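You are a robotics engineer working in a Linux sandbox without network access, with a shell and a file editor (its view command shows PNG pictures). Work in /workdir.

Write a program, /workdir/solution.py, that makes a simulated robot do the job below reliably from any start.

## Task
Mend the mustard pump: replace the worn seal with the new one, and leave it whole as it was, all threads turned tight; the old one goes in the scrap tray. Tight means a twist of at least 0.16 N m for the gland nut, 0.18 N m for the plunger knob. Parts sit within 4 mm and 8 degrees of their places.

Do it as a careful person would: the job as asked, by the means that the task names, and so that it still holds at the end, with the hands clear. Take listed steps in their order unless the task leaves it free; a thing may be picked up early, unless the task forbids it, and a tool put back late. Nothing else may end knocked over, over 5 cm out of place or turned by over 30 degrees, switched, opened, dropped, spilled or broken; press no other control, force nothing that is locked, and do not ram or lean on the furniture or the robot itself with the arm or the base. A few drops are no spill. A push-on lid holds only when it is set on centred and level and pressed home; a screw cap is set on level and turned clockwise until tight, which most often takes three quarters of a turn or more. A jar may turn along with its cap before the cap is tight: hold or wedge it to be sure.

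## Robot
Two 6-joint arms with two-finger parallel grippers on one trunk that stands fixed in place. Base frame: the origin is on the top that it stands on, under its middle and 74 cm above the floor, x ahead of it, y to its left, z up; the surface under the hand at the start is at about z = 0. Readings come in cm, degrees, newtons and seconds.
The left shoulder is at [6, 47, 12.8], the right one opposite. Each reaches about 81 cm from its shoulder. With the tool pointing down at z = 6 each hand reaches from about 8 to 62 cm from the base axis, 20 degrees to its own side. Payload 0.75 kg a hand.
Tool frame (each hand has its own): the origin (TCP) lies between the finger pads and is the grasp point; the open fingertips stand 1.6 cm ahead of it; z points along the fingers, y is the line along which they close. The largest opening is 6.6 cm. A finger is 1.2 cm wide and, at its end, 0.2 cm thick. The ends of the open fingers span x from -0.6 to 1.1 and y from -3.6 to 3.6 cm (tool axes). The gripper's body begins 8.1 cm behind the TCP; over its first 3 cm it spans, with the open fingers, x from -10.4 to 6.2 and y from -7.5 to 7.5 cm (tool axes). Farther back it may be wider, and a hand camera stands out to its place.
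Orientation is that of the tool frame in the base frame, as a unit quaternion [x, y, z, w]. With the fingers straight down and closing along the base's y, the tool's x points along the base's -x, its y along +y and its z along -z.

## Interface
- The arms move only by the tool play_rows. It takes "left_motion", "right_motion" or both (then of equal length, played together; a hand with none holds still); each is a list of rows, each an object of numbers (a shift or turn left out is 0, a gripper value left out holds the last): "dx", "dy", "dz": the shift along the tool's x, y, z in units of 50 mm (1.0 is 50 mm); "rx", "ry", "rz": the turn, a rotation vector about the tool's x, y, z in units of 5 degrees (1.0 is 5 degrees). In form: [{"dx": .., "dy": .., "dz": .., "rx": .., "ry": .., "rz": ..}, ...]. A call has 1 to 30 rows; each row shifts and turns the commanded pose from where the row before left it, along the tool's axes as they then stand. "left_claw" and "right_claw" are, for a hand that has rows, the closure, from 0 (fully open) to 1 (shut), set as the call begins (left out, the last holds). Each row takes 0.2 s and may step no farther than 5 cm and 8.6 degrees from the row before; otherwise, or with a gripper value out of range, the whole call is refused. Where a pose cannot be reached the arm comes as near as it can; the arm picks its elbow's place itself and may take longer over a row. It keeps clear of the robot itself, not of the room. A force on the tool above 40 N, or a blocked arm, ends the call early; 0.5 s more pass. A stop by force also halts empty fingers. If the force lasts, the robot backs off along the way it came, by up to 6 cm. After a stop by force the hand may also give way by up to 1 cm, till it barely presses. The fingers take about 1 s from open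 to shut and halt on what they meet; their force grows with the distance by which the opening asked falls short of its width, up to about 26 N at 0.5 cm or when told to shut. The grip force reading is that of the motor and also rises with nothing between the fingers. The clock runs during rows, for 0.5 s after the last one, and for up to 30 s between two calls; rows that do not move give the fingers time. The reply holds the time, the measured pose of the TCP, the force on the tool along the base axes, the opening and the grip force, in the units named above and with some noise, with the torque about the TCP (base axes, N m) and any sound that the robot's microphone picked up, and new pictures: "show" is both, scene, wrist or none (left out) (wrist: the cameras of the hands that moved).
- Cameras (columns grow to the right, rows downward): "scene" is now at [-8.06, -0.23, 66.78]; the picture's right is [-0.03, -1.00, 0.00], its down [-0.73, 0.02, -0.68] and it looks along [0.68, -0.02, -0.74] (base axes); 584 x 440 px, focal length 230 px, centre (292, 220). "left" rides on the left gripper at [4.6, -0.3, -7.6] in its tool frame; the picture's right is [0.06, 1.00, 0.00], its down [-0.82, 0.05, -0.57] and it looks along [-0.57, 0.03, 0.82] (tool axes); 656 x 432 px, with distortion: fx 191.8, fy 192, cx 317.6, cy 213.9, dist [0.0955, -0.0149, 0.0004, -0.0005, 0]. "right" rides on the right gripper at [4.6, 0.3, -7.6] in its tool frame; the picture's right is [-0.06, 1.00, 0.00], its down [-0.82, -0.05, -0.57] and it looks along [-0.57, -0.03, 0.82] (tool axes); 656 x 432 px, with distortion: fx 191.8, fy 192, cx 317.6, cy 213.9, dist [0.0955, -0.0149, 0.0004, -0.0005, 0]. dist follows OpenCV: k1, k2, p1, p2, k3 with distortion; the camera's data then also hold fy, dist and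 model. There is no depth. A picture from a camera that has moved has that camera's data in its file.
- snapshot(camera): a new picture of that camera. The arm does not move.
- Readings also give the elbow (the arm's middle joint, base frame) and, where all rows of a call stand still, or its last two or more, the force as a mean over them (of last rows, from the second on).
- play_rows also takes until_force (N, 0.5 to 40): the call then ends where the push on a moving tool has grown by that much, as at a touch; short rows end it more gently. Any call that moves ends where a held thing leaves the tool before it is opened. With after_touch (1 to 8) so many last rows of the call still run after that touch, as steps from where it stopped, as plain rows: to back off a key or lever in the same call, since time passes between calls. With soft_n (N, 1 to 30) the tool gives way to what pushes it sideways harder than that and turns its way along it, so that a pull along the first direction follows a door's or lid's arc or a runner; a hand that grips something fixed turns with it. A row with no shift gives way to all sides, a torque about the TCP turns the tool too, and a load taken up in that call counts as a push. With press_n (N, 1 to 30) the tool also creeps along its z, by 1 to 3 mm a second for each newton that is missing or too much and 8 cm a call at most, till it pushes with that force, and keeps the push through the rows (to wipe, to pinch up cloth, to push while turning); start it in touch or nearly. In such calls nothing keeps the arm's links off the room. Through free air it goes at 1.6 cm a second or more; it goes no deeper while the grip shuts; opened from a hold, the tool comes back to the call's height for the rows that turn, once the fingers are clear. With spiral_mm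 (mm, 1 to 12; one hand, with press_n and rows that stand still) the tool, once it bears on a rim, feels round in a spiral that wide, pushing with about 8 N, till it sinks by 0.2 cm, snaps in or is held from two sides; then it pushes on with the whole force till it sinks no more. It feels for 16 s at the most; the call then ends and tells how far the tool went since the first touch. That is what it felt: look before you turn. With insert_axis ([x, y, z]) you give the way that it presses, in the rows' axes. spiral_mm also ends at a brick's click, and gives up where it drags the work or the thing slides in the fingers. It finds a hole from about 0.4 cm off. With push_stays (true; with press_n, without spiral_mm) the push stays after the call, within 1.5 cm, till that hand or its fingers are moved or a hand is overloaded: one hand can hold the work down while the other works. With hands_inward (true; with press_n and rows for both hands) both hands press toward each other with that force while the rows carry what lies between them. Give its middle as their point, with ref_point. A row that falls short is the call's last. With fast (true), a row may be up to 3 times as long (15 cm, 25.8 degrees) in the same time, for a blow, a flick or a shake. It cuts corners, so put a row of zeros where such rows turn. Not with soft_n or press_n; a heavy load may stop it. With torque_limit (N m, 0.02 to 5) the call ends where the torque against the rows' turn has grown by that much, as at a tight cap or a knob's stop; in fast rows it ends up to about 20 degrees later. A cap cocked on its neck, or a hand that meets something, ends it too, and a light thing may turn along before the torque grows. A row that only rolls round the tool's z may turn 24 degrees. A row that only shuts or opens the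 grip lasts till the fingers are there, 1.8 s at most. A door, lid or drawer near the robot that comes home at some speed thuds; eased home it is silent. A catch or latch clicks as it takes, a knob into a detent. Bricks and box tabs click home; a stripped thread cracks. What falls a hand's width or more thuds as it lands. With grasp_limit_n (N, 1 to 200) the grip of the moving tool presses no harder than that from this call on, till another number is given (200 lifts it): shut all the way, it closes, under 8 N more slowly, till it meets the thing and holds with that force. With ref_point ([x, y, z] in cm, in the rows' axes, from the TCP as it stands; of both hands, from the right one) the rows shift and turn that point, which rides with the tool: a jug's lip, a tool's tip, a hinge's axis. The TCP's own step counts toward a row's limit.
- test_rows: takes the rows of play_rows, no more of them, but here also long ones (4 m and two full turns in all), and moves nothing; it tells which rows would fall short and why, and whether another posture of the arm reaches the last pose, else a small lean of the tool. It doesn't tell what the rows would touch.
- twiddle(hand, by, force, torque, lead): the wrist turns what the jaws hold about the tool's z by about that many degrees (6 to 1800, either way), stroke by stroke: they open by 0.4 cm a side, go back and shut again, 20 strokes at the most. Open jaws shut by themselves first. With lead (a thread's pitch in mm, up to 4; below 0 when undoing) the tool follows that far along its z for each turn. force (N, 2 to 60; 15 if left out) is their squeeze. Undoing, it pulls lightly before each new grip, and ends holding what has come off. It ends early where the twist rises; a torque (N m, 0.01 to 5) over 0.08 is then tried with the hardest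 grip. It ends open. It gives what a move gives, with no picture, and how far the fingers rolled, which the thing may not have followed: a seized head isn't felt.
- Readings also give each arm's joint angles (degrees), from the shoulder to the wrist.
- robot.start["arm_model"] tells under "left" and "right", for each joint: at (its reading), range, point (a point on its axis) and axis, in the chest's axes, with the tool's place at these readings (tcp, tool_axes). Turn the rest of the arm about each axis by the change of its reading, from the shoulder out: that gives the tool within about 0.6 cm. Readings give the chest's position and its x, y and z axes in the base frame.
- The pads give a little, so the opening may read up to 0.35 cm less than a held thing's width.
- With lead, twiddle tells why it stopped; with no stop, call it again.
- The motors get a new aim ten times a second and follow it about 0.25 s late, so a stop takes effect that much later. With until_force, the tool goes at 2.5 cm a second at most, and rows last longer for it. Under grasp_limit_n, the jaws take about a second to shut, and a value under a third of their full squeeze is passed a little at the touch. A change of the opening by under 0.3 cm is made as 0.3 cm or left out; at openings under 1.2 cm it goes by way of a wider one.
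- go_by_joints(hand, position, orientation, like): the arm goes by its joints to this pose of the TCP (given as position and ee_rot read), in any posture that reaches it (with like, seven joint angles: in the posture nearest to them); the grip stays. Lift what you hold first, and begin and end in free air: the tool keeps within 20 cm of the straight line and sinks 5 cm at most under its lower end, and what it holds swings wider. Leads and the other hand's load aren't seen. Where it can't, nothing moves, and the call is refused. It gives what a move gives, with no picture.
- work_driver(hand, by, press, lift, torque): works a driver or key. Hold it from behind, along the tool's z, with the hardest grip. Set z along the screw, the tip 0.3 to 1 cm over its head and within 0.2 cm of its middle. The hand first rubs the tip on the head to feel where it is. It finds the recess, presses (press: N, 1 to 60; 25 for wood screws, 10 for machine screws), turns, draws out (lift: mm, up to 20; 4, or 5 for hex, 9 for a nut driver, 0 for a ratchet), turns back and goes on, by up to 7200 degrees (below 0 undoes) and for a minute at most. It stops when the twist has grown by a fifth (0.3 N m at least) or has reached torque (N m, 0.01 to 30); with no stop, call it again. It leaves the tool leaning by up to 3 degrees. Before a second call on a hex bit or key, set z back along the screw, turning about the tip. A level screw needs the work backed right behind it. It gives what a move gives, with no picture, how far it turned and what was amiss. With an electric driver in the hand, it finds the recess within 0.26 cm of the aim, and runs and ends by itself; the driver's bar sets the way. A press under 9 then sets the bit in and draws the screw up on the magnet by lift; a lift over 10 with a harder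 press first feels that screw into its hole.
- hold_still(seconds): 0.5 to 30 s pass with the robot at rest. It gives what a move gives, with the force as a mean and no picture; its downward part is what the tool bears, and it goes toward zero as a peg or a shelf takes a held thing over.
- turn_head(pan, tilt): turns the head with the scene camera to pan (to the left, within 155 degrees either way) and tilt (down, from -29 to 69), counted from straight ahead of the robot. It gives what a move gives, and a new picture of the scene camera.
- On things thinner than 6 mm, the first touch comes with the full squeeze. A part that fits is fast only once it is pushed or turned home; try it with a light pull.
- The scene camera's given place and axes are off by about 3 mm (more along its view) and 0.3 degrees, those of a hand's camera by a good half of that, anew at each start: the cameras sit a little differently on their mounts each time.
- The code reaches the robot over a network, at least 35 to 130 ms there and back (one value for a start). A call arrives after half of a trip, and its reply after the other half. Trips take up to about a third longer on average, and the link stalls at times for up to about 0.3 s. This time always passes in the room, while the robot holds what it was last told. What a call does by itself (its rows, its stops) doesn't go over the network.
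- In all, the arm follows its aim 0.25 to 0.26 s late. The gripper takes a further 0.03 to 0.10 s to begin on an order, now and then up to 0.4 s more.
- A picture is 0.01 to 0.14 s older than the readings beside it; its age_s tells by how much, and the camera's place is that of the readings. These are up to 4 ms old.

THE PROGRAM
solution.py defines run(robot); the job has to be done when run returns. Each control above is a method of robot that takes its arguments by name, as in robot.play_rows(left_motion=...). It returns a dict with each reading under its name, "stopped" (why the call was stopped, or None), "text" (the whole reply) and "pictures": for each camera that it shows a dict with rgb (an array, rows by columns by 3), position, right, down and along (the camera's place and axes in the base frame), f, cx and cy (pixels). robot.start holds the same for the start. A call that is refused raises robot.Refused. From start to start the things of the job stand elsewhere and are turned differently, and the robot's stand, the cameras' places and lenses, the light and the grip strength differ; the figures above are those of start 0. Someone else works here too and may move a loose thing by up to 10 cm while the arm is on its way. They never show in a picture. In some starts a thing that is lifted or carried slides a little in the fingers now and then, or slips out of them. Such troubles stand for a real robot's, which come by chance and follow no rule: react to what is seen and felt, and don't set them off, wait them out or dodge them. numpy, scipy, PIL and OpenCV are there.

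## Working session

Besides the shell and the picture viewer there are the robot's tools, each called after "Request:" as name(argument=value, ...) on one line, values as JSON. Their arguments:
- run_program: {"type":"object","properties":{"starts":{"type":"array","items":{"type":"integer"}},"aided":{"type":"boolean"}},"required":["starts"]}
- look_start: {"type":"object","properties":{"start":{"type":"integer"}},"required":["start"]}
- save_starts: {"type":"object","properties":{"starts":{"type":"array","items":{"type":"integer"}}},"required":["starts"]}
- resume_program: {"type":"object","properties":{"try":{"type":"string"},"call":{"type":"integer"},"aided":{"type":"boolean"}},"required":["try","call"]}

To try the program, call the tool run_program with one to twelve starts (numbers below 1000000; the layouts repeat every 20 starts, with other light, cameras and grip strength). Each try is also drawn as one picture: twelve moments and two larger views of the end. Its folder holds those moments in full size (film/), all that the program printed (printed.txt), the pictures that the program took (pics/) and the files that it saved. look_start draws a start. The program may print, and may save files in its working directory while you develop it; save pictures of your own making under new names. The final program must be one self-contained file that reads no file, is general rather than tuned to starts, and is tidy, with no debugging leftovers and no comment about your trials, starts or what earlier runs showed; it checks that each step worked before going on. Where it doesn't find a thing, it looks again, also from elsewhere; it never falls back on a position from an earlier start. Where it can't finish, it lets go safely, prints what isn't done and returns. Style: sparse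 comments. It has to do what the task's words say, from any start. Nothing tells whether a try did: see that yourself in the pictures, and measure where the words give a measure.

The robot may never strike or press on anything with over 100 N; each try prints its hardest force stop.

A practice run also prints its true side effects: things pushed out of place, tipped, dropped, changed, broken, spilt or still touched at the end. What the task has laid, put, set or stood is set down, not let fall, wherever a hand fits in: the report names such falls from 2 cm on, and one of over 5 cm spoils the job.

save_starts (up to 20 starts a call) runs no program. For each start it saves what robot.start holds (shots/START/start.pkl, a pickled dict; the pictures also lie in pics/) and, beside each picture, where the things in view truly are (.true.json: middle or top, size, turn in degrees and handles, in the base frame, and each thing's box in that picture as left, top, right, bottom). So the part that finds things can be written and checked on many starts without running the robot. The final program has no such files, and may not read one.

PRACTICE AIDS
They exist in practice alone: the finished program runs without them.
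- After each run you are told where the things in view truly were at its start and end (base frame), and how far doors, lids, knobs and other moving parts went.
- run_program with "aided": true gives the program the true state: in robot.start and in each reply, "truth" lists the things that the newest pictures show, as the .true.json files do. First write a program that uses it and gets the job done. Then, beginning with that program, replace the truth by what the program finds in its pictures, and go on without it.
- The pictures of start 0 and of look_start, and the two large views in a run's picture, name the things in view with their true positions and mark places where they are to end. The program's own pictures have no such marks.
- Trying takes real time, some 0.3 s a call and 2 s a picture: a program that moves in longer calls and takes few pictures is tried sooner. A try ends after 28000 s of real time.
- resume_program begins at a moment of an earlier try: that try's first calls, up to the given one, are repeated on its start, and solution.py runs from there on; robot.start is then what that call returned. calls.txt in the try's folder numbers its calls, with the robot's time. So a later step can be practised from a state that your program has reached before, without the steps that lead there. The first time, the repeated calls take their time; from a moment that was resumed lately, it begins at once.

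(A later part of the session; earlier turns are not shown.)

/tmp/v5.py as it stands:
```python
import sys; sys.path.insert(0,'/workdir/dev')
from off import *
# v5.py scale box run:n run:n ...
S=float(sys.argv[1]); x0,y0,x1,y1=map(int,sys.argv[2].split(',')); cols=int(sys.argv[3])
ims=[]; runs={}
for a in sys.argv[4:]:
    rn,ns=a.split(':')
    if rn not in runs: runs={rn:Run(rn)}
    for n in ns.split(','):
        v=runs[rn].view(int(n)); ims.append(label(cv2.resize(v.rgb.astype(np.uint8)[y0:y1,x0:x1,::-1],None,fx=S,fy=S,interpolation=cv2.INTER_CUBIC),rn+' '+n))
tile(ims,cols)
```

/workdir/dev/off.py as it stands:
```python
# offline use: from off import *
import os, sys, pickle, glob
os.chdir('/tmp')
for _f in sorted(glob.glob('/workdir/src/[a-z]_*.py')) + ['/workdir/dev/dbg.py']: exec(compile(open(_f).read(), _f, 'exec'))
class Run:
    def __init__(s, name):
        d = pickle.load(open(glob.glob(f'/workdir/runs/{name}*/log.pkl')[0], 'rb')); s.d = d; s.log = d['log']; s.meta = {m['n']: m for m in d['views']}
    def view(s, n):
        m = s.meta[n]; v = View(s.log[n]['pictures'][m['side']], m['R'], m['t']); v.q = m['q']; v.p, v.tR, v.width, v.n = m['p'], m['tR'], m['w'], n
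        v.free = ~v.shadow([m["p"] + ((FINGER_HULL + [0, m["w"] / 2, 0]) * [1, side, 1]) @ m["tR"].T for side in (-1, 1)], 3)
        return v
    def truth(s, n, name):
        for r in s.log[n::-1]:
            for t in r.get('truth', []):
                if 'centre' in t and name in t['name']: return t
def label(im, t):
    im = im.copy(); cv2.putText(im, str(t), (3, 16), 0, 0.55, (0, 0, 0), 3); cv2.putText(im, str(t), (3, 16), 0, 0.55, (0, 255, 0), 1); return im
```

```bash
cd /workdir && cut -c1-200 runs/032_start11/dbg.txt | grep -v "^ *> \|open(" | head -150
```

```text
==== trial 0 spring
     5 t466 spot_part(view5, 14) -> ([ 32.97 -19.15   1.95]) [at [ 32.98 -18.99   1.91] [0. 0. 1.]] T[32.9, -18.8, 2.0]/0/146.0
    5 t466 examine(view5) -> True s1.65 [at [ 32.97 -19.     1.91] [0. 0. 1.]] T[32.9, -18.8, 2.0]/0/146.0
   5 t466 hover() -> [ 44.8   16.46 108.57   2.05  55.42 117.71] [at [ 32.97 -19.     1.91] [0. 0. 1.]] T[32.9, -18.8, 2.0]/0/146.0
  8 t473 close_on([ 32.97 -19.     1.91], [0. 0. 1.], 10) ->  [held [0.15 0.   0.45] -0] T[32.9, -18.8, 2.0]/0/146.0 p [ 33.   -19.15   2.36] r 118 w 2.05 Fz 0.9 Tz -0.08
   ! 12 play_rows None heard: thud
DROP spring 3.0 342 pump [29.7  -2.93  0.  ]
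LANDED  T[32.9, -3.9, 12.5]/0/23.0
   17 t499 spot_part(view17) -> ([ 4.18 68.44  1.95], [  2.91 -70.3    1.95], [ 7.15 72.32  1.95]) [at [ 4.18 68.44  1.95] [0. 0. 1.]] T[32.9, -3.9, 12.5]/0/23.0
   17 t499 hover() ->  [at [ 4.18 68.44  1.95] [0. 0. 1.]] T[32.9, -3.9, 12.5]/0/23.0
   ! 18 play_rows stopped in row 15 (right hand): the force on the tool passed its limit at 44 N (the readings are from after the stop); the commanded pose is now the measured one stopped in row 15 (r
   !! hover: the right arm was stopped: stopped in row 15 (right hand): the force on the tool passed its limit at 44 N (the readings are from after the stop); the commanded pose is now the measured on
  !! find: the right arm was stopped: stopped in row 15 (right hand): the force on the tool passed its limit at 44 N (the readings are from after the stop); the commanded pose is now the measured one
 !! pick: the right arm was stopped: stopped in row 15 (right hand): the force on the tool passed its limit at 44 N (the readings are from after the stop); the commanded pose is now the measured one
!! remove: the right arm was stopped: stopped in row 15 (right hand): the force on the tool passed its limit at 44 N (the readings are from after the stop); the commanded pose is now the measured one
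   ! 22 play_rows stopped in row 15 (right hand): the force on the tool passed its limit at 40 N (the readings are from after the stop); the commanded pose is now the measured one stopped in row 15 (r
   !! hover: the right arm was stopped: stopped in row 15 (right hand): the force on the tool passed its limit at 40 N (the readings are from after the stop); the commanded pose is now the measured on
  !! find: the right arm was stopped: stopped in row 15 (right hand): the force on the tool passed its limit at 40 N (the readings are from after the stop); the commanded pose is now the measured one
 !! pick: the right arm was stopped: stopped in row 15 (right hand): the force on the tool passed its limit at 40 N (the readings are from after the stop); the commanded pose is now the measured one
!! remove: the right arm was stopped: stopped in row 15 (right hand): the force on the tool passed its limit at 40 N (the readings are from after the stop); the commanded pose is now the measured one
   ! 26 play_rows stopped in row 15 (right hand): the force on the tool passed its limit at 46 N (the readings are from after the stop); the commanded pose is now the measured one stopped in row 15 (r
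   !! hover: the right arm was stopped: stopped in row 15 (right hand): the force on the tool passed its limit at 46 N (the readings are from after the stop); the commanded pose is now the measured on
  !! find: the right arm was stopped: stopped in row 15 (right hand): the force on the tool passed its limit at 46 N (the readings are from after the stop); the commanded pose is now the measured one
 !! pick: the right arm was stopped: stopped in row 15 (right hand): the force on the tool passed its limit at 46 N (the readings are from after the stop); the commanded pose is now the measured one
!! remove: the right arm was stopped: stopped in row 15 (right hand): the force on the tool passed its limit at 46 N (the readings are from after the stop); the commanded pose is now the measured one
== checkpoint t0 call 29
==== trial 1 bush
     32 t553 spot_part(view32, 14) -> ([ 12.2  -23.71   0.6 ]) [at [ 12.21 -23.7    0.59] [0. 0. 1.]] T[12.1, -23.5, 0.6]/0/-96.0
    32 t553 examine(view32) -> True s1.74 [at [ 12.22 -23.71   0.6 ] [0. 0. 1.]] T[12.1, -23.5, 0.6]/0/-96.0
   32 t553 hover() -> [ 73.54  -5.41 140.5    2.04  45.36  66.45] [at [ 12.22 -23.71   0.6 ] [0. 0. 1.]] T[12.1, -23.5, 0.6]/0/-96.0
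  36 t561 close_on([ 12.22 -23.71   0.6 ], [0. 0. 1.], 10) ->  [held [ 0.31 -0.    1.15] -0] T[12.0, -23.4, 0.6]/0/-95.0 p [ 12.5  -23.5    1.75] r 66 w 2.39 Fz 12.0 Tz -0.09
   ! 39 play_rows None heard: thud
DROP bush 4.5 342 pump [29.68 -2.91  0.  ]
LANDED  T[35.5, -13.9, 0.6]/180/78.0
   44 t581 spot_part(view44) -> ([ 3.62 72.39  0.6 ], [ 36.1 -13.9   0.6]) [at [ 3.62 72.39  0.6 ] [0. 0. 1.]] T[35.5, -13.9, 0.6]/180/78.0
     46 t592 spot_part(view46, 14) -> () [at [ 3.62 72.39  0.6 ] [0. 0. 1.]] T[35.5, -13.9, 0.6]/180/78.0
    46 t592 examine(view46) -> False s0.00 [at [ 3.62 72.39  0.6 ] [0. 0. 1.]] T[35.5, -13.9, 0.6]/180/78.0
   46 t592 hover() ->  [at [ 3.62 72.39  0.6 ] [0. 0. 1.]] T[35.5, -13.9, 0.6]/180/78.0
     50 t613 spot_part(view50, 14) -> ([ 35.28 -13.69   0.6 ]) [at [ 36.1 -13.9   0.6] [0. 0. 1.]] T[35.5, -13.9, 0.6]/180/78.0
    50 t613 examine(view50) -> True s1.49 [at [ 35.41 -13.91   0.51] [0. 0. 1.]] T[35.5, -13.9, 0.6]/180/78.0
   50 t613 hover() -> [ 38.77  18.38 111.19  33.94  38.75 -71.64] [at [ 35.41 -13.91   0.51] [0. 0. 1.]] T[35.5, -13.9, 0.6]/180/78.0
  56 t626 close_on([ 35.41 -13.91   0.51], [0. 0. 1.], 10) ->  [held [0.86 0.   1.14] -25] T[35.5, -13.8, 0.6]/180/77.0 p [ 35.43 -13.62   1.9 ] r -70 w 2.39 Fz 8.0 Tz 0.29
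  57 t627 stance([20]) -> [ 42.63   8.07 127.61  38.1   32.12 -73.5 ] [held [0.86 0.   1.14] -25] T[35.3, -14.3, 4.2]/180/77.0
  59 t631 see_load(view59) -> 1.00 [held [ 0.67 -0.    1.19] -25] T[28.5, -17.2, 4.6]/180/78.0
  62 touch to [ 28.5  -17.4    1.66] err [ 0.02 -0.01  0.25] Fz 12.9
   66 t640 spot_part(view66, 14) -> () [at [ 28.52 -17.5    0.56] [0. 0. 1.]] T[28.6, -17.6, 0.6]/180/79.0
  66 t640 examine(view66) -> True s1.65 [at [ 28.5  -17.6    0.51] [0. 0. 1.]] T[28.6, -17.6, 0.6]/180/79.0
== checkpoint t1 call 66
==== trial 2 gland nut
     69 t646 spot_part(view69, 14) -> ([ 35.97 -29.33   1.9 ]) [at [ 36.14 -29.66   1.9 ] [0. 0. 1.]] T[36.0, -29.5, 1.9]/0/-102.0
    69 t646 examine(view69) -> True s1.77 [at [ 36.11 -29.72   1.92] [0. 0. 1.]] T[36.0, -29.5, 1.9]/0/-102.0
   69 t646 hover() -> [ 29.47  10.29 117.87   2.04  52.29 -77.62] [at [ 36.11 -29.72   1.92] [0. 0. 1.]] T[36.0, -29.5, 1.9]/0/-102.0
  72 t652 close_on([ 36.11 -29.72   1.92], [0. 0. 1.], 20) ->  [held [0.32 0.   0.62] -0] T[36.0, -29.5, 1.9]/0/-102.0 p [ 36.02 -29.41   2.54] r -78 w 4.29 Fz 5.1 Tz 0.08
   ! 75 play_rows None heard: thud, thud
DROP gland nut 7.5 298 pump [29.68 -2.88  0.  ]
LANDED  T[36.0, -29.5, 1.9]/0/-102.0
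   80 t668 spot_part(view80) -> ([ 7.14 72.11  1.9 ], [ 36.96 -17.68   1.9 ], [  6.78 -68.3    1.9 ], [ 4.07 70.78  1.9 ]) [at [ 7.14 72.11  1.9 ] [0. 0. 1.]] T[36.0, -29.5, 1.9]/0/-102.0
     83 t679 spot_part(view83, 14) -> () [at [ 7.14 72.11  1.9 ] [0. 0. 1.]] T[36.0, -29.5, 1.9]/0/-102.0
    83 t679 examine(view83) -> False s0.00 [at [ 7.14 72.11  1.9 ] [0. 0. 1.]] T[36.0, -29.5, 1.9]/0/-102.0
   83 t679 hover() ->  [at [ 7.14 72.11  1.9 ] [0. 0. 1.]] T[36.0, -29.5, 1.9]/0/-102.0
     86 t698 spot_part(view86, 14) -> ([ 36.17 -18.08   1.9 ]) [at [ 36.96 -17.68   1.9 ] [0. 0. 1.]] T[36.0, -29.5, 1.9]/0/-102.0
    86 t698 examine(view86) -> True s1.64 [at [ 36.55 -17.91   2.01] [-0. -0. -1.]] T[36.0, -29.5, 1.9]/0/-102.0
     88 t707 spot_part(view88, 14) -> ([ 36.09 -18.58   1.9 ]) [at [ 36.55 -17.91   2.01] [-0. -0. -1.]] T[36.0, -29.5, 1.9]/0/-102.0
    88 t707 examine(view88) -> True s1.86 [at [ 36.36 -17.64   1.89] [-0. -0. -1.]] T[36.0, -29.5, 1.9]/0/-102.0
   88 t707 hover() -> [  28.93   13.9   134.51  112.96   33.72 -139.94] [at [ 36.36 -17.64   1.89] [-0. -0. -1.]] T[36.0, -29.5, 1.9]/0/-102.0
  92 t714 close_on([ 36.36 -17.64   1.89], [-0. -0. -1.], 20) ->  [held [0.42 0.   0.72] 128] T[36.0, -29.5, 1.9]/0/-102.0 p [ 36.32 -17.95   2.66] r -139 w 4.26 Fz 4.4 Tz 0.2
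  93 t716 stance([20]) -> [  4.75   9.84 130.35  55.37  50.44  58.18] [held [0.42 0.   0.72] 128] T[36.0, -29.5, 1.9]/0/-102.0
  96 t730 see_load(view96) -> 1.00 [held [ 0.32 -0.01  0.7 ] 128] T[36.0, -29.5, 1.9]/0/-102.0
  98 touch to [ 36.01 -31.68   2.21] err [-0.03  0.11  0.17] Fz 8.0
   102 t737 spot_part(view102, 14) -> () [at [ 35.9  -30.84   2.05] [ 0.01  1.   -0.  ]] T[36.0, -29.5, 1.9]/0/-102.0
  102 t737 examine(view102) -> True s1.62 [at [ 34.71 -30.91   2.01] [-0.04  1.    0.  ]] T[36.0, -29.5, 1.9]/0/-102.0
== checkpoint t2 call 102
==== trial 3 plunger knob
     104 t746 spot_part(view104, 14) -> ([ 19.56 -17.74   0.95]) [at [ 19.36 -17.78   0.98] [0. 0. 1.]] T[19.3, -17.6, 1.1]/0/-63.0
    104 t746 examine(view104) -> True s1.73 [at [ 19.41 -17.77   1.03] [0. 0. 1.]] T[19.3, -17.6, 1.1]/0/-63.0
   104 t746 hover() -> [ 63.95   7.07 124.13   2.04  49.26  96.86] [at [ 19.41 -17.77   1.03] [0. 0. 1.]] T[19.3, -17.6, 1.1]/0/-63.0
  107 t751 close_on([ 19.41 -17.77   1.03], [0. 0. 1.], 20) ->  [held [ 0.22 -0.    0.74] -0] T[19.3, -17.6, 1.1]/0/-63.0 p [ 19.61 -17.87   1.77] r 97 w 4.1 Fz 7.5 Tz 0.08
   ! 111 play_rows None heard: thud
DROP plunger knob 3.0 198 pump [29.7  -2.91  0.  ]
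LANDED  T[19.3, -17.6, 1.1]/0/-63.0
   117 t779 spot_part(view117) -> ([ 23.7  -10.21   0.95]) [at [ 23.7  -10.21   0.95] [0. 0. 1.]] T[19.3, -17.6, 1.1]/0/-63.0
     120 t796 spot_part(view120, 14) -> ([ 22.99 -10.82   0.95]) [at [ 23.7  -10.21   0.95] [0. 0. 1.]] T[19.3, -17.6, 1.1]/0/-63.0
    120 t796 examine(view120) -> True s1.59 [at [ 22.96 -10.18   1.32] [0. 0. 1.]] T[19.3, -17.6, 1.1]/0/-63.0
   120 t796 hover() -> [  49.56   11.98  138.82  117.04   34.36 -144.17] [at [ 22.96 -10.18   1.32] [0. 0. 1.]] T[19.3, -17.6, 1.1]/0/-63.0
  124 t805 close_on([ 22.96 -10.18   1.32], [0. 0. 1.], 20) ->  [held [ 0.41 -0.    1.04] -52] T[19.3, -17.6, 1.1]/0/-63.0 p [ 22.91 -10.74   2.28] r -144 w 4.03 Fz 4.8 Tz -0.06
  125 t806 stance([20]) -> [  49.23   20.94  123.42   61.03   65.66 -138.97] [held [ 0.41 -0.    1.04] -52] T[19.3, -17.6, 1.1]/0/-63.0
  127 t816 see_load(view127) -> 0.85 [held [0.21 0.07 1.2 ] -53] T[19.3, -17.6, 1.1]/0/-63.0
  129 touch to [ 14.24 -13.34   1.57] err [0.04 0.24 0.71] Fz 18.8
   133 t824 spot_part(view133, 14) -> () [at [ 13.54 -12.74   1.39] [0. 0. 1.]] T[19.3, -17.6, 1.1]/0/-63.0
  133 t824 examine(view133) -> False s0.00 [at [ 13.54 -12.74   1.39] [0. 0. 1.]] T[19.3, -17.6, 1.1]/0/-63.0
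 !! set_down: the plunger knob is not where it was set down
!! remove: the plunger knob is not where it was set down
     141 t851 spot_part(view141, 14) -> ([ 14.22 -12.99   0.95]) [at [ 13.54 -12.74   1.39] [0. 0. 1.]] T[19.3, -17.6, 1.1]/0/-63.0
    141 t851 examine(view141) -> True s1.79 [at [ 13.98 -12.87   1.31] [-0. -0. -1.]] T[19.3, -17.6, 1.1]/0/-63.0
     143 t862 spot_part(view143, 14) -> ([ 12.74 -13.28   0.95]) [at [ 13.98 -12.87   1.31] [-0. -0. -1.]] T[19.3, -17.6, 1.1]/0/-63.0
    143 t862 examine(view143) -> False s0.00 [at [ 13.98 -12.87   1.31] [-0. -0. -1.]] T[19.3, -17.6, 1.1]/0/-63.0
   143 t862 hover() ->  [at [ 13.98 -12.87   1.31] [-0. -0. -1.]] T[19.3, -17.6, 1.1]/0/-63.0
   146 t882 spot_part(view146) -> ([ 14.33 -12.64   0.95]) [at [ 13.54 -12.74   1.39] [-0. -0. -1.]] T[19.3, -17.6, 1.1]/0/-63.0
     149 t894 spot_part(view149, 14) -> ([ 14.48 -12.97   0.95]) [at [ 14.33 -12.64   0.95] [0. 0. 1.]] T[19.3, -17.6, 1.1]/0/-63.0
    149 t894 examine(view149) -> True s1.63 [at [ 13.98 -12.85   1.32] [-0. -0. -1.]] T[19.3, -17.6, 1.1]/0/-63.0
     151 t905 spot_part(view151, 14) -> ([ 13.33 -13.63   0.95]) [at [ 13.98 -12.85   1.32] [-0. -0. -1.]] T[19.3, -17.6, 1.1]/0/-63.0
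    151 t905 examine(view151) -> False s0.00 [at [ 13.98 -12.85   1.32] [-0. -0. -1.]] T[19.3, -17.6, 1.1]/0/-63.0
   151 t905 hover() ->  [at [ 13.98 -12.85   1.32] [-0. -0. -1.]] T[19.3, -17.6, 1.1]/0/-63.0
    153 t918 see_pump(view153) -> Fit([29.71 -3.32 -0.06] tilt [ 0.   -0.01] lv [10.4] share [0.97])
   153 t918 on_rod() -> False [at [ 13.98 -12.85   1.32] [-0. -0. -1.]] T[19.3, -17.6, 1.1]/0/-63.0
   159 t932 spot_part(view155) -> () [at [ 13.54 -12.74   1.39] [-0. -0. -1.]] T[19.3, -17.6, 1.1]/0/-63.0
   159 t932 spot_part(view157) -> () [at [ 13.54 -12.74   1.39] [-0. -0. -1.]] T[19.3, -17.6, 1.1]/0/-63.0
   159 t932 spot_part(view159) -> ([ 14.93 -11.84   0.95]) [at [ 13.54 -12.74   1.39] [-0. -0. -1.]] T[19.3, -17.6, 1.1]/0/-63.0
     162 t947 spot_part(view162, 14) -> ([ 14.6  -13.01   0.95]) [at [ 14.93 -11.84   0.95] [0. 0. 1.]] T[19.3, -17.6, 1.1]/0/-63.0
    162 t947 examine(view162) -> True s1.55 [at [ 13.96 -12.85   1.31] [-0. -0. -1.]] T[19.3, -17.6, 1.1]/0/-63.0
     164 t958 spot_part(view164, 14) -> ([ 13.28 -13.43   0.95]) [at [ 13.96 -12.85   1.31] [-0. -0. -1.]] T[19.3, -17.6, 1.1]/0/-63.0
    164 t958 examine(view164) -> False s0.00 [at [ 13.96 -12.85   1.31] [-0. -0. -1.]] T[19.3, -17.6, 1.1]/0/-63.0
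   164 t958 hover() ->  [at [ 13.96 -12.85   1.31] [-0. -0. -1.]] T[19.3, -17.6, 1.1]/0/-63.0
   166 t972 spot_part(view166) -> () [at [ 13.54 -12.74   1.39] [-0. -0. -1.]] T[19.3, -17.6, 1.1]/0/-63.0
   168 t976 spot_part(view168) -> ([ 14.99 -12.99   0.95]) [at [ 13.54 -12.74   1.39] [-0. -0. -1.]] T[19.3, -17.6, 1.1]/0/-63.0
   170 t984 spot_part(view170) -> ([ 15.26 -13.97   0.95]) [at [ 13.54 -12.74   1.39] [-0. -0. -1.]] T[19.3, -17.6, 1.1]/0/-63.0
     172 t990 spot_part(view172, 14) -> () [at [ 15.26 -13.97   0.95] [0. 0. 1.]] T[19.3, -17.6, 1.1]/0/-63.0
    172 t990 examine(view172) -> False s0.00 [at [ 15.26 -13.97   0.95] [0. 0. 1.]] T[19.3, -17.6, 1.1]/0/-63.0
   172 t990 hover() ->  [at [ 15.26 -13.97   0.95] [0. 0. 1.]] T[19.3, -17.6, 1.1]/0/-63.0
   175 t1004 spot_part(view175) -> () [at [ 13.54 -12.74   1.39] [0. 0. 1.]] T[19.3, -17.6, 1.1]/0/-63.0
   177 t1008 spot_part(view177) -> () [at [ 13.54 -12.74   1.39] [0. 0. 1.]] T[19.3, -17.6, 1.1]/0/-63.0
   179 t1015 spot_part(view179) -> ([ 14.1  -12.55   0.95]) [at [ 13.54 -12.74   1.39] [0. 0. 1.]] T[19.3, -17.6, 1.1]/0/-63.0
   181 t1022 spot_part(view181) -> ([ 13.94 -13.03   0.95]) [at [ 13.54 -12.74   1.39] [0. 0. 1.]] T[19.3, -17.6, 1.1]/0/-63.0
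   183 t1027 spot_part(view) -> ([ 14.22 -12.55   0.95]) [at [ 13.54 -12.74   1.39] [0. 0. 1.]] T[19.3, -17.6, 1.1]/0/-63.0
   184 t1029 spot_part(view) -> ([ 14.41 -12.77   0.95]) [at [ 13.54 -12.74   1.39] [0. 0. 1.]] T[19.3, -17.6, 1.1]/0/-63.0
  !! find: the plunger knob is not to be found
 !! pick: the plunger knob is not to be found
!! remove: the plunger knob is not to be found
     188 t1042 spot_part(view188, 14) -> ([ 14.65 -13.23   0.95]) [at [ 13.54 -12.74   1.39] [0. 0. 1.]] T[19.3, -17.6, 1.1]/0/-63.0
    188 t1042 examine(view188) -> True s1.49 [at [ 13.97 -12.86   1.3 ] [-0. -0. -1.]] T[19.3, -17.6, 1.1]/0/-63.0
     190 t1052 spot_part(view190, 14) -> ([ 12.6  -13.     0.95]) [at [ 13.97 -12.86   1.3 ] [-0. -0. -1.]] T[19.3, -17.6, 1.1]/0/-63.0
    190 t1052 examine(view190) -> False s0.00 [at [ 13.97 -12.86   1.3 ] [-0. -0. -1.]] T[19.3, -17.6, 1.1]/0/-63.0
   190 t1052 hover() ->  [at [ 13.97 -12.86   1.3 ] [-0. -0. -1.]] T[19.3, -17.6, 1.1]/0/-63.0
   193 t1072 spot_part(view193) -> ([ 14.37 -12.6    0.95]) [at [ 13.54 -12.74   1.39] [-0. -0. -1.]] T[19.3, -17.6, 1.1]/0/-63.0
     196 t1084 spot_part(view196, 14) -> ([ 14.46 -12.96   0.95]) [at [ 14.37 -12.6    0.95] [0. 0. 1.]] T[19.3, -17.6, 1.1]/0/-63.0
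    196 t1084 examine(view196) -> True s1.61 [at [ 13.95 -12.84   1.33] [-0. -0. -1.]] T[19.3, -17.6, 1.1]/0/-63.0
     198 t1095 spot_part(view198, 14) -> ([ 12.48 -13.     0.95]) [at [ 13.95 -12.84   1.33] [-0. -0. -1.]] T[19.3, -17.6, 1.1]/0/-63.0
    198 t1095 examine(view198) -> False s0.00 [at [ 13.95 -12.84   1.33] [-0. -0. -1.]] T[19.3, -17.6, 1.1]/0/-63.0
   198 t1095 hover() ->  [at [ 13.95 -12.84   1.33] [-0. -0. -1.]] T[19.3, -17.6, 1.1]/0/-63.0
    200 t1108 see_pump(view200) -> Fit([29.69 -3.32 -0.06] tilt [-0.   -0.01] lv [10.4] share [0.96])
   200 t1108 on_rod() -> False [at [ 13.95 -12.84   1.33] [-0. -0. -1.]] T[19.3, -17.6, 1.1]/0/-63.0
   206 t1122 spot_part(view202) -> () [at [ 13.54 -12.74   1.39] [-0. -0. -1.]] T[19.3, -17.6, 1.1]/0/-63.0
   206 t1122 spot_part(view204) -> () [at [ 13.54 -12.74   1.39] [-0. -0. -1.]] T[19.3, -17.6, 1.1]/0/-63.0
   206 t1122 spot_part(view206) -> ([ 14.97 -11.81   0.95]) [at [ 13.54 -12.74   1.39] [-0. -0. -1.]] T[19.3, -17.6, 1.1]/0/-63.0
     209 t1136 spot_part(view209, 14) -> ([ 14.63 -13.02   0.95]) [at [ 14.97 -11.81   0.95] [0. 0. 1.]] T[19.3, -17.6, 1.1]/0/-63.0
    209 t1136 examine(view209) -> True s1.53 [at [ 13.96 -12.88   1.29] [-0. -0. -1.]] T[19.3, -17.6, 1.1]/0/-63.0
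     211 t1147 spot_part(view211, 14) -> ([ 12.67 -13.35   0.95]) [at [ 13.96 -12.88   1.29] [-0. -0. -1.]] T[19.3, -17.6, 1.1]/0/-63.0
    211 t1147 examine(view211) -> False s0.00 [at [ 13.96 -12.88   1.29] [-0. -0. -1.]] T[19.3, -17.6, 1.1]/0/-63.0
   211 t1147 hover() ->  [at [ 13.96 -12.88   1.29] [-0. -0. -1.]] T[19.3, -17.6, 1.1]/0/-63.0
   213 t1161 spot_part(view213) -> () [at [ 13.54 -12.74   1.39] [-0. -0. -1.]] T[19.3, -17.6, 1.1]/0/-63.0
```

```bash
cd /workdir && cut -c1-190 runs/032_start11/dbg.txt | grep -v "^ *> \|open(" | awk '/trial 4/{f=1} f' | cut -c1-150 | grep -v "!! pick\|!! remove" | awk 'NR<28 || /trial 7/{g=1} NR<28||g' | head -120; python3 /tmp/v5.py 1.5 200,60,440,300 4 032:120,127,133,141,143,149,151,172
```

```text
==== trial 4 new seal
     238 t1254 spot_part(view238, 14) -> ([  5.41 -16.46   0.5 ]) [at [  5.49 -16.17   0.5 ] [0. 0. 1.]] T[5.2, -16.3, 0.5]/0/119.0
    238 t1254 examine(view238) -> True s1.81 [at [  5.43 -16.45   0.56] [0. 0. 1.]] T[5.2, -16.3, 0.5]/0/119.0
   238 t1254 hover() -> [ 89.63   4.74 127.44   2.04  48.27  82.54] [at [  5.43 -16.45   0.56] [0. 0. 1.]] T[5.2, -16.3, 0.5]/0/119.0
  242 t1263 close_on([  5.43 -16.45   0.56], [0. 0. 1.], 10) ->  [held [ 0.35 -0.    1.35] -0] T[5.2, -16.3, 0.5]/0/119.0 p [  5.74 -16.19   1.92] r 8
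   ! 245 play_rows None heard: thud
DROP new seal 7.5 194 pump [29.65 -2.91  0.  ]
LANDED  T[5.2, -16.3, 0.5]/0/119.0
   250 t1284 spot_part(view250) -> ([23.69 -7.91  0.5 ]) [at [23.69 -7.91  0.5 ] [0. 0. 1.]] T[5.2, -16.3, 0.5]/0/119.0
   250 t1284 hover() ->  [at [23.69 -7.91  0.5 ] [0. 0. 1.]] T[5.2, -16.3, 0.5]/0/119.0
    253 t1296 see_pump(view253) -> Fit([29.69 -3.33 -0.06] tilt [ 0.   -0.01] lv [10.4] share [0.93])
   253 t1296 on_rod() -> False [at [23.69 -7.91  0.5 ] [0. 0. 1.]] T[5.2, -16.3, 0.5]/0/119.0
   259 t1310 spot_part(view255) -> () [at None [0. 0. 1.]] T[5.2, -16.3, 0.5]/0/119.0
   259 t1310 spot_part(view257) -> ([23.23 -8.4   0.5 ]) [at [23.23 -8.4   0.5 ] [0. 0. 1.]] T[5.2, -16.3, 0.5]/0/119.0
     262 t1328 spot_part(view262, 14) -> ([23.11 -7.89  0.5 ]) [at [23.23 -8.4   0.5 ] [0. 0. 1.]] T[5.2, -16.3, 0.5]/0/119.0
    262 t1328 examine(view262) -> True s1.88 [at [23.27 -7.63  0.58] [0. 0. 1.]] T[5.2, -16.3, 0.5]/0/119.0
   262 t1328 hover() ->  [at [23.27 -7.63  0.58] [0. 0. 1.]] T[5.2, -16.3, 0.5]/0/119.0
   262 t1328 spot_part(view259) -> () [at None [0. 0. 1.]] T[5.2, -16.3, 0.5]/0/119.0
   264 t1338 spot_part(view264) -> ([23.58 -8.28  0.5 ]) [at [23.58 -8.28  0.5 ] [0. 0. 1.]] T[5.2, -16.3, 0.5]/0/119.0
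   266 t1343 spot_part(view266) -> ([23.6  -8.24  0.5 ]) [at [23.6  -8.24  0.5 ] [0. 0. 1.]] T[5.2, -16.3, 0.5]/0/119.0
   268 t1351 spot_part(view268) -> ([23.48 -8.47  0.5 ]) [at [23.48 -8.47  0.5 ] [0. 0. 1.]] T[5.2, -16.3, 0.5]/0/119.0
   271 t1358 spot_part(view271) -> ([22.98 -7.51  0.5 ]) [at [22.98 -7.51  0.5 ] [0. 0. 1.]] T[5.2, -16.3, 0.5]/0/119.0
   273 t1362 spot_part(view273) -> () [at None [0. 0. 1.]] T[5.2, -16.3, 0.5]/0/119.0
   275 t1369 spot_part(view275) -> () [at None [0. 0. 1.]] T[5.2, -16.3, 0.5]/0/119.0
   277 t1376 spot_part(view277) -> () [at None [0. 0. 1.]] T[5.2, -16.3, 0.5]/0/119.0
   279 t1380 spot_part(view) -> ([23.46 -7.77  0.5 ]) [at [23.46 -7.77  0.5 ] [0. 0. 1.]] T[5.2, -16.3, 0.5]/0/119.0
   280 t1382 spot_part(view) -> ([23.59 -8.18  0.5 ]) [at [23.59 -8.18  0.5 ] [0. 0. 1.]] T[5.2, -16.3, 0.5]/0/119.0
  !! find: the new seal is not to be found
   282 t1386 spot_part(view282) -> ([23.66 -7.88  0.5 ]) [at [23.66 -7.88  0.5 ] [0. 0. 1.]] T[5.2, -16.3, 0.5]/0/119.0
   282 t1386 hover() ->  [at [23.66 -7.88  0.5 ] [0. 0. 1.]] T[5.2, -16.3, 0.5]/0/119.0
    285 t1398 see_pump(view285) -> Fit([29.71 -3.38 -0.06] tilt [-0.   -0.01] lv [10.4] share [0.84])
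   285 t1398 on_rod() -> False [at [23.66 -7.88  0.5 ] [0. 0. 1.]] T[5.2, -16.3, 0.5]/0/119.0
   291 t1413 spot_part(view287) -> () [at None [0. 0. 1.]] T[5.2, -16.3, 0.5]/0/119.0
   291 t1413 spot_part(view289) -> ([23.16 -8.38  0.5 ]) [at [23.16 -8.38  0.5 ] [0. 0. 1.]] T[5.2, -16.3, 0.5]/0/119.0
     294 t1431 spot_part(view294, 14) -> ([23.03 -7.84  0.5 ]) [at [23.16 -8.38  0.5 ] [0. 0. 1.]] T[5.2, -16.3, 0.5]/0/119.0
    294 t1431 examine(view294) -> True s1.86 [at [23.27 -7.59  0.59] [0. 0. 1.]] T[5.2, -16.3, 0.5]/0/119.0
   294 t1431 hover() ->  [at [23.27 -7.59  0.59] [0. 0. 1.]] T[5.2, -16.3, 0.5]/0/119.0
   294 t1431 spot_part(view291) -> () [at None [0. 0. 1.]] T[5.2, -16.3, 0.5]/0/119.0
   296 t1441 spot_part(view296) -> ([23.52 -8.29  0.5 ]) [at [23.52 -8.29  0.5 ] [0. 0. 1.]] T[5.2, -16.3, 0.5]/0/119.0
   298 t1446 spot_part(view298) -> ([23.61 -8.25  0.5 ]) [at [23.61 -8.25  0.5 ] [0. 0. 1.]] T[5.2, -16.3, 0.5]/0/119.0
   300 t1453 spot_part(view300) -> ([23.4  -8.44  0.5 ]) [at [23.4  -8.44  0.5 ] [0. 0. 1.]] T[5.2, -16.3, 0.5]/0/119.0
   303 t1461 spot_part(view303) -> ([22.91 -7.47  0.5 ]) [at [22.91 -7.47  0.5 ] [0. 0. 1.]] T[5.2, -16.3, 0.5]/0/119.0
   305 t1465 spot_part(view305) -> () [at None [0. 0. 1.]] T[5.2, -16.3, 0.5]/0/119.0
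   307 t1472 spot_part(view307) -> () [at None [0. 0. 1.]] T[5.2, -16.3, 0.5]/0/119.0
   309 t1479 spot_part(view309) -> () [at None [0. 0. 1.]] T[5.2, -16.3, 0.5]/0/119.0
   311 t1484 spot_part(view) -> ([23.5  -7.79  0.5 ]) [at [23.5  -7.79  0.5 ] [0. 0. 1.]] T[5.2, -16.3, 0.5]/0/119.0
   312 t1486 spot_part(view) -> ([23.7  -8.13  0.5 ]) [at [23.7  -8.13  0.5 ] [0. 0. 1.]] T[5.2, -16.3, 0.5]/0/119.0
  !! find: the new seal is not to be found
   314 t1489 spot_part(view314) -> ([23.75 -7.89  0.5 ]) [at [23.75 -7.89  0.5 ] [0. 0. 1.]] T[5.2, -16.3, 0.5]/0/119.0
   314 t1489 hover() ->  [at [23.75 -7.89  0.5 ] [0. 0. 1.]] T[5.2, -16.3, 0.5]/0/119.0
    317 t1501 see_pump(view317) -> Fit([29.68 -3.34 -0.06] tilt [ 0.   -0.01] lv [10.4] share [0.86])
   317 t1501 on_rod() -> False [at [23.75 -7.89  0.5 ] [0. 0. 1.]] T[5.2, -16.3, 0.5]/0/119.0
   323 t1516 spot_part(view319) -> () [at None [0. 0. 1.]] T[5.2, -16.3, 0.5]/0/119.0
   323 t1516 spot_part(view321) -> ([23.24 -8.35  0.5 ]) [at [23.24 -8.35  0.5 ] [0. 0. 1.]] T[5.2, -16.3, 0.5]/0/119.0
     326 t1533 spot_part(view326, 14) -> ([23.09 -7.89  0.5 ]) [at [23.24 -8.35  0.5 ] [0. 0. 1.]] T[5.2, -16.3, 0.5]/0/119.0
    326 t1533 examine(view326) -> True s1.87 [at [23.3  -7.61  0.59] [0. 0. 1.]] T[5.2, -16.3, 0.5]/0/119.0
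   326 t1533 hover() ->  [at [23.3  -7.61  0.59] [0. 0. 1.]] T[5.2, -16.3, 0.5]/0/119.0
   326 t1533 spot_part(view323) -> () [at None [0. 0. 1.]] T[5.2, -16.3, 0.5]/0/119.0
   328 t1543 spot_part(view328) -> ([23.56 -8.31  0.5 ]) [at [23.56 -8.31  0.5 ] [0. 0. 1.]] T[5.2, -16.3, 0.5]/0/119.0
   330 t1548 spot_part(view330) -> ([23.63 -8.27  0.5 ]) [at [23.63 -8.27  0.5 ] [0. 0. 1.]] T[5.2, -16.3, 0.5]/0/119.0
   332 t1555 spot_part(view332) -> ([23.47 -8.51  0.5 ]) [at [23.47 -8.51  0.5 ] [0. 0. 1.]] T[5.2, -16.3, 0.5]/0/119.0
   335 t1563 spot_part(view335) -> ([22.91 -7.51  0.5 ]) [at [22.91 -7.51  0.5 ] [0. 0. 1.]] T[5.2, -16.3, 0.5]/0/119.0
   337 t1567 spot_part(view337) -> () [at None [0. 0. 1.]] T[5.2, -16.3, 0.5]/0/119.0
   339 t1574 spot_part(view339) -> () [at None [0. 0. 1.]] T[5.2, -16.3, 0.5]/0/119.0
   341 t1580 spot_part(view341) -> () [at None [0. 0. 1.]] T[5.2, -16.3, 0.5]/0/119.0
   343 t1585 spot_part(view) -> ([23.44 -7.83  0.5 ]) [at [23.44 -7.83  0.5 ] [0. 0. 1.]] T[5.2, -16.3, 0.5]/0/119.0
   344 t1587 spot_part(view) -> ([23.73 -8.17  0.5 ]) [at [23.73 -8.17  0.5 ] [0. 0. 1.]] T[5.2, -16.3, 0.5]/0/119.0
  !! find: the new seal is not to be found
== checkpoint t4 call 345
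==== trial 7 bush
     347 t1598 spot_part(view347, 14) -> ([ 28.53 -17.76   0.6 ], [ 24.34 -10.55   0.6 ]) [at [ 28.5  -17.6    0.51] [0. 0. 1.]] T[28.6, -17.6, 0.6]/1
    347 t1598 examine(view347) -> True s1.63 [at [ 28.63 -17.72   0.55] [0. 0. 1.]] T[28.6, -17.6, 0.6]/180/79.0
   347 t1598 hover() -> [ 51.14  14.24 113.72   2.04  52.5  144.05] [at [ 28.63 -17.72   0.55] [0. 0. 1.]] T[28.6, -17.6, 0.6]/180/79.0
  352 t1608 close_on([ 28.63 -17.72   0.55], [0. 0. 1.], 10) ->  [held [0.19 0.   1.15] -0] T[28.4, -17.6, 0.6]/180/77.0 p [ 28.44 -17.91   1.7 ] r 14
   ! 356 play_rows None heard: thud, thud
DROP bush 6.0 284 pump [29.68 -2.93  0.  ]
LANDED  T[31.0, -10.5, 0.6]/0/101.0
   361 t1631 spot_part(view361) -> [8] [at [ 8.58 73.31  0.6 ] [0. 0. 1.]] T[31.0, -10.5, 0.6]/0/101.0
     364 t1643 spot_part(view364, 14) -> () [at [ 8.58 73.31  0.6 ] [0. 0. 1.]] T[31.0, -10.5, 0.6]/0/101.0
    364 t1643 examine(view364) -> False s0.00 [at [ 8.58 73.31  0.6 ] [0. 0. 1.]] T[31.0, -10.5, 0.6]/0/101.0
   364 t1643 hover() ->  [at [ 8.58 73.31  0.6 ] [0. 0. 1.]] T[31.0, -10.5, 0.6]/0/101.0
     368 t1663 spot_part(view368, 14) -> () [at [ 23.18 -26.82   0.6 ] [0. 0. 1.]] T[31.0, -10.5, 0.6]/0/101.0
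    368 t1663 examine(view368) -> False s0.00 [at [ 23.18 -26.82   0.6 ] [0. 0. 1.]] T[31.0, -10.5, 0.6]/0/101.0
   368 t1663 hover() ->  [at [ 23.18 -26.82   0.6 ] [0. 0. 1.]] T[31.0, -10.5, 0.6]/0/101.0
   368 t1663 hover() ->  [at [ -6.34 -63.72   0.6 ] [0. 0. 1.]] T[31.0, -10.5, 0.6]/0/101.0
    371 t1679 see_pump(view371) -> Fit([29.72 -3.32 -0.05] tilt [-0.   -0.01] lv [10.4] share [0.85])
   371 t1679 on_rod() -> False [at [ -6.34 -63.72   0.6 ] [0. 0. 1.]] T[31.0, -10.5, 0.6]/0/101.0
   377 t1694 spot_part(view373) -> ([18.7  44.61  0.6 ], [5.39 5.08 0.6 ]) [at [18.7  44.61  0.6 ] [0. 0. 1.]] T[31.0, -10.5, 0.6]/0/101.0
     380 t1707 spot_part(view380, 14) -> () [at [18.7  44.61  0.6 ] [0. 0. 1.]] T[31.0, -10.5, 0.6]/0/101.0
    380 t1707 examine(view380) -> False s0.00 [at [18.7  44.61  0.6 ] [0. 0. 1.]] T[31.0, -10.5, 0.6]/0/101.0
   380 t1707 hover() ->  [at [18.7  44.61  0.6 ] [0. 0. 1.]] T[31.0, -10.5, 0.6]/0/101.0
     382 t1721 spot_part(view382, 14) -> () [at [5.39 5.08 0.6 ] [0. 0. 1.]] T[31.0, -10.5, 0.6]/0/101.0
    382 t1721 examine(view382) -> False s0.00 [at [5.39 5.08 0.6 ] [0. 0. 1.]] T[31.0, -10.5, 0.6]/0/101.0
   382 t1721 hover() ->  [at [5.39 5.08 0.6 ] [0. 0. 1.]] T[31.0, -10.5, 0.6]/0/101.0
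   382 t1721 spot_part(view375) -> ([ 31.12 -11.43   0.6 ], [34.33 -4.4  11.  ]) [at [ 31.12 -11.43   0.6 ] [0. 0. 1.]] T[31.0, -10.5, 0.6]/0/101.0
     385 t1742 spot_part(view385, 14) -> () [at [ 31.12 -11.43   0.6 ] [0. 0. 1.]] T[31.0, -10.5, 0.6]/0/101.0
    385 t1742 examine(view385) -> True s1.03 [at [ 30.83 -10.54   0.63] [0. 0. 1.]] T[31.0, -10.5, 0.6]/0/101.0
     387 t1750 spot_part(view387, 14) -> ([21.61 -4.53  0.6 ]) [at [ 30.83 -10.54   0.63] [0. 0. 1.]] T[31.0, -10.5, 0.6]/0/101.0
    387 t1750 examine(view387) -> True s1.17 [at [ 30.85 -10.27   0.61] [0. 0. 1.]] T[31.0, -10.5, 0.6]/0/101.0
   387 t1750 hover() -> [  38.17   18.81  127.26   98.76   38.78 -133.66] [at [ 30.85 -10.27   0.61] [0. 0. 1.]] T[31.0, -10.5, 0.6]/0/101.0
  391 t1761 close_on([ 30.85 -10.27   0.61], [0. 0. 1.], 10) ->  [held [0.68 0.   1.44] -52] T[31.1, -10.5, 0.6]/0/101.0 p [ 30.91 -11.     2.03] r -1
  392 t1762 stance([20]) -> [  48.37    9.89  144.05   64.71   61.37 -148.61] [held [0.68 0.   1.44] -52] T[31.0, -12.2, 4.5]/0/101.0
  394 t1771 see_load(view394) -> 0.40 [held [0.68 0.   1.44] -52] T[7.9, -20.7, 4.4]/1/162.0
  396 touch to [  8.13 -20.86   1.72] err [-0.    0.16  0.33] Fz 12.1
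   400 t1779 spot_part(view400, 14) -> ([  5.89 -19.47   0.6 ]) [at [  7.48 -20.31   0.63] [0. 0. 1.]] T[7.7, -20.2, 0.6]/0/163.0
  400 t1779 examine(view400) -> True s0.79 [at [  7.15 -20.19   0.61] [0. 0. 1.]] T[7.7, -20.2, 0.6]/0/163.0
== checkpoint t7 call 400
==== trial 8 gland nut
     404 t1793 spot_part(view404, 14) -> ([ 34.99 -31.99   1.9 ]) [at [ 34.71 -30.91   2.01] [-0.04  1.    0.  ]] T[34.8, -30.9, 2.2]/90/1.0
    404 t1793 examine(view404) -> True s1.71 [at [ 34.96 -31.07   2.19] [-0.01  1.    0.  ]] T[34.8, -30.9, 2.2]/90/1.0
   404 t1793 hover() -> [ 44.22  24.4  105.47 -24.52  80.42 -31.69] [at [ 34.96 -31.07   2.19] [-0.01  1.    0.  ]] T[34.8, -30.9, 2.2]/90/1.0
  407 t1798 close_on([ 34.96 -31.07   2.19], [-0.01  1.    0.  ], 20) ->  [held [ 0.32 -0.    0.76] -52] T[34.7, -30.9, 2.1]/90/0.0 p [ 34.9  -30.35  
   ! 410 play_rows None heard: thud
DROP gland nut 1.0 48 pump [29.71 -3.32  0.  ]
LANDED  T[31.9, 0.0, 12.4]/180/27.0
   416 t1817 spot_part(view416) -> ([  6.95 -69.03   1.9 ], [ 6.6  74.02  1.9 ], [43.11  1.16  1.9 ], [ 91.85 -62.72   1.9 ], [29.33  0.95 12.3 ]) [at
   416 t1817 hover() ->  [at [  6.95 -69.03   1.9 ] [0. 0. 1.]] T[31.9, 0.0, 12.4]/180/27.0
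     419 t1831 spot_part(view419, 14) -> () [at [ 6.6  74.02  1.9 ] [0. 0. 1.]] T[31.9, 0.0, 12.4]/180/27.0
    419 t1831 examine(view419) -> False s0.00 [at [ 6.6  74.02  1.9 ] [0. 0. 1.]] T[31.9, 0.0, 12.4]/180/27.0
   419 t1831 hover() ->  [at [ 6.6  74.02  1.9 ] [0. 0. 1.]] T[31.9, 0.0, 12.4]/180/27.0
```

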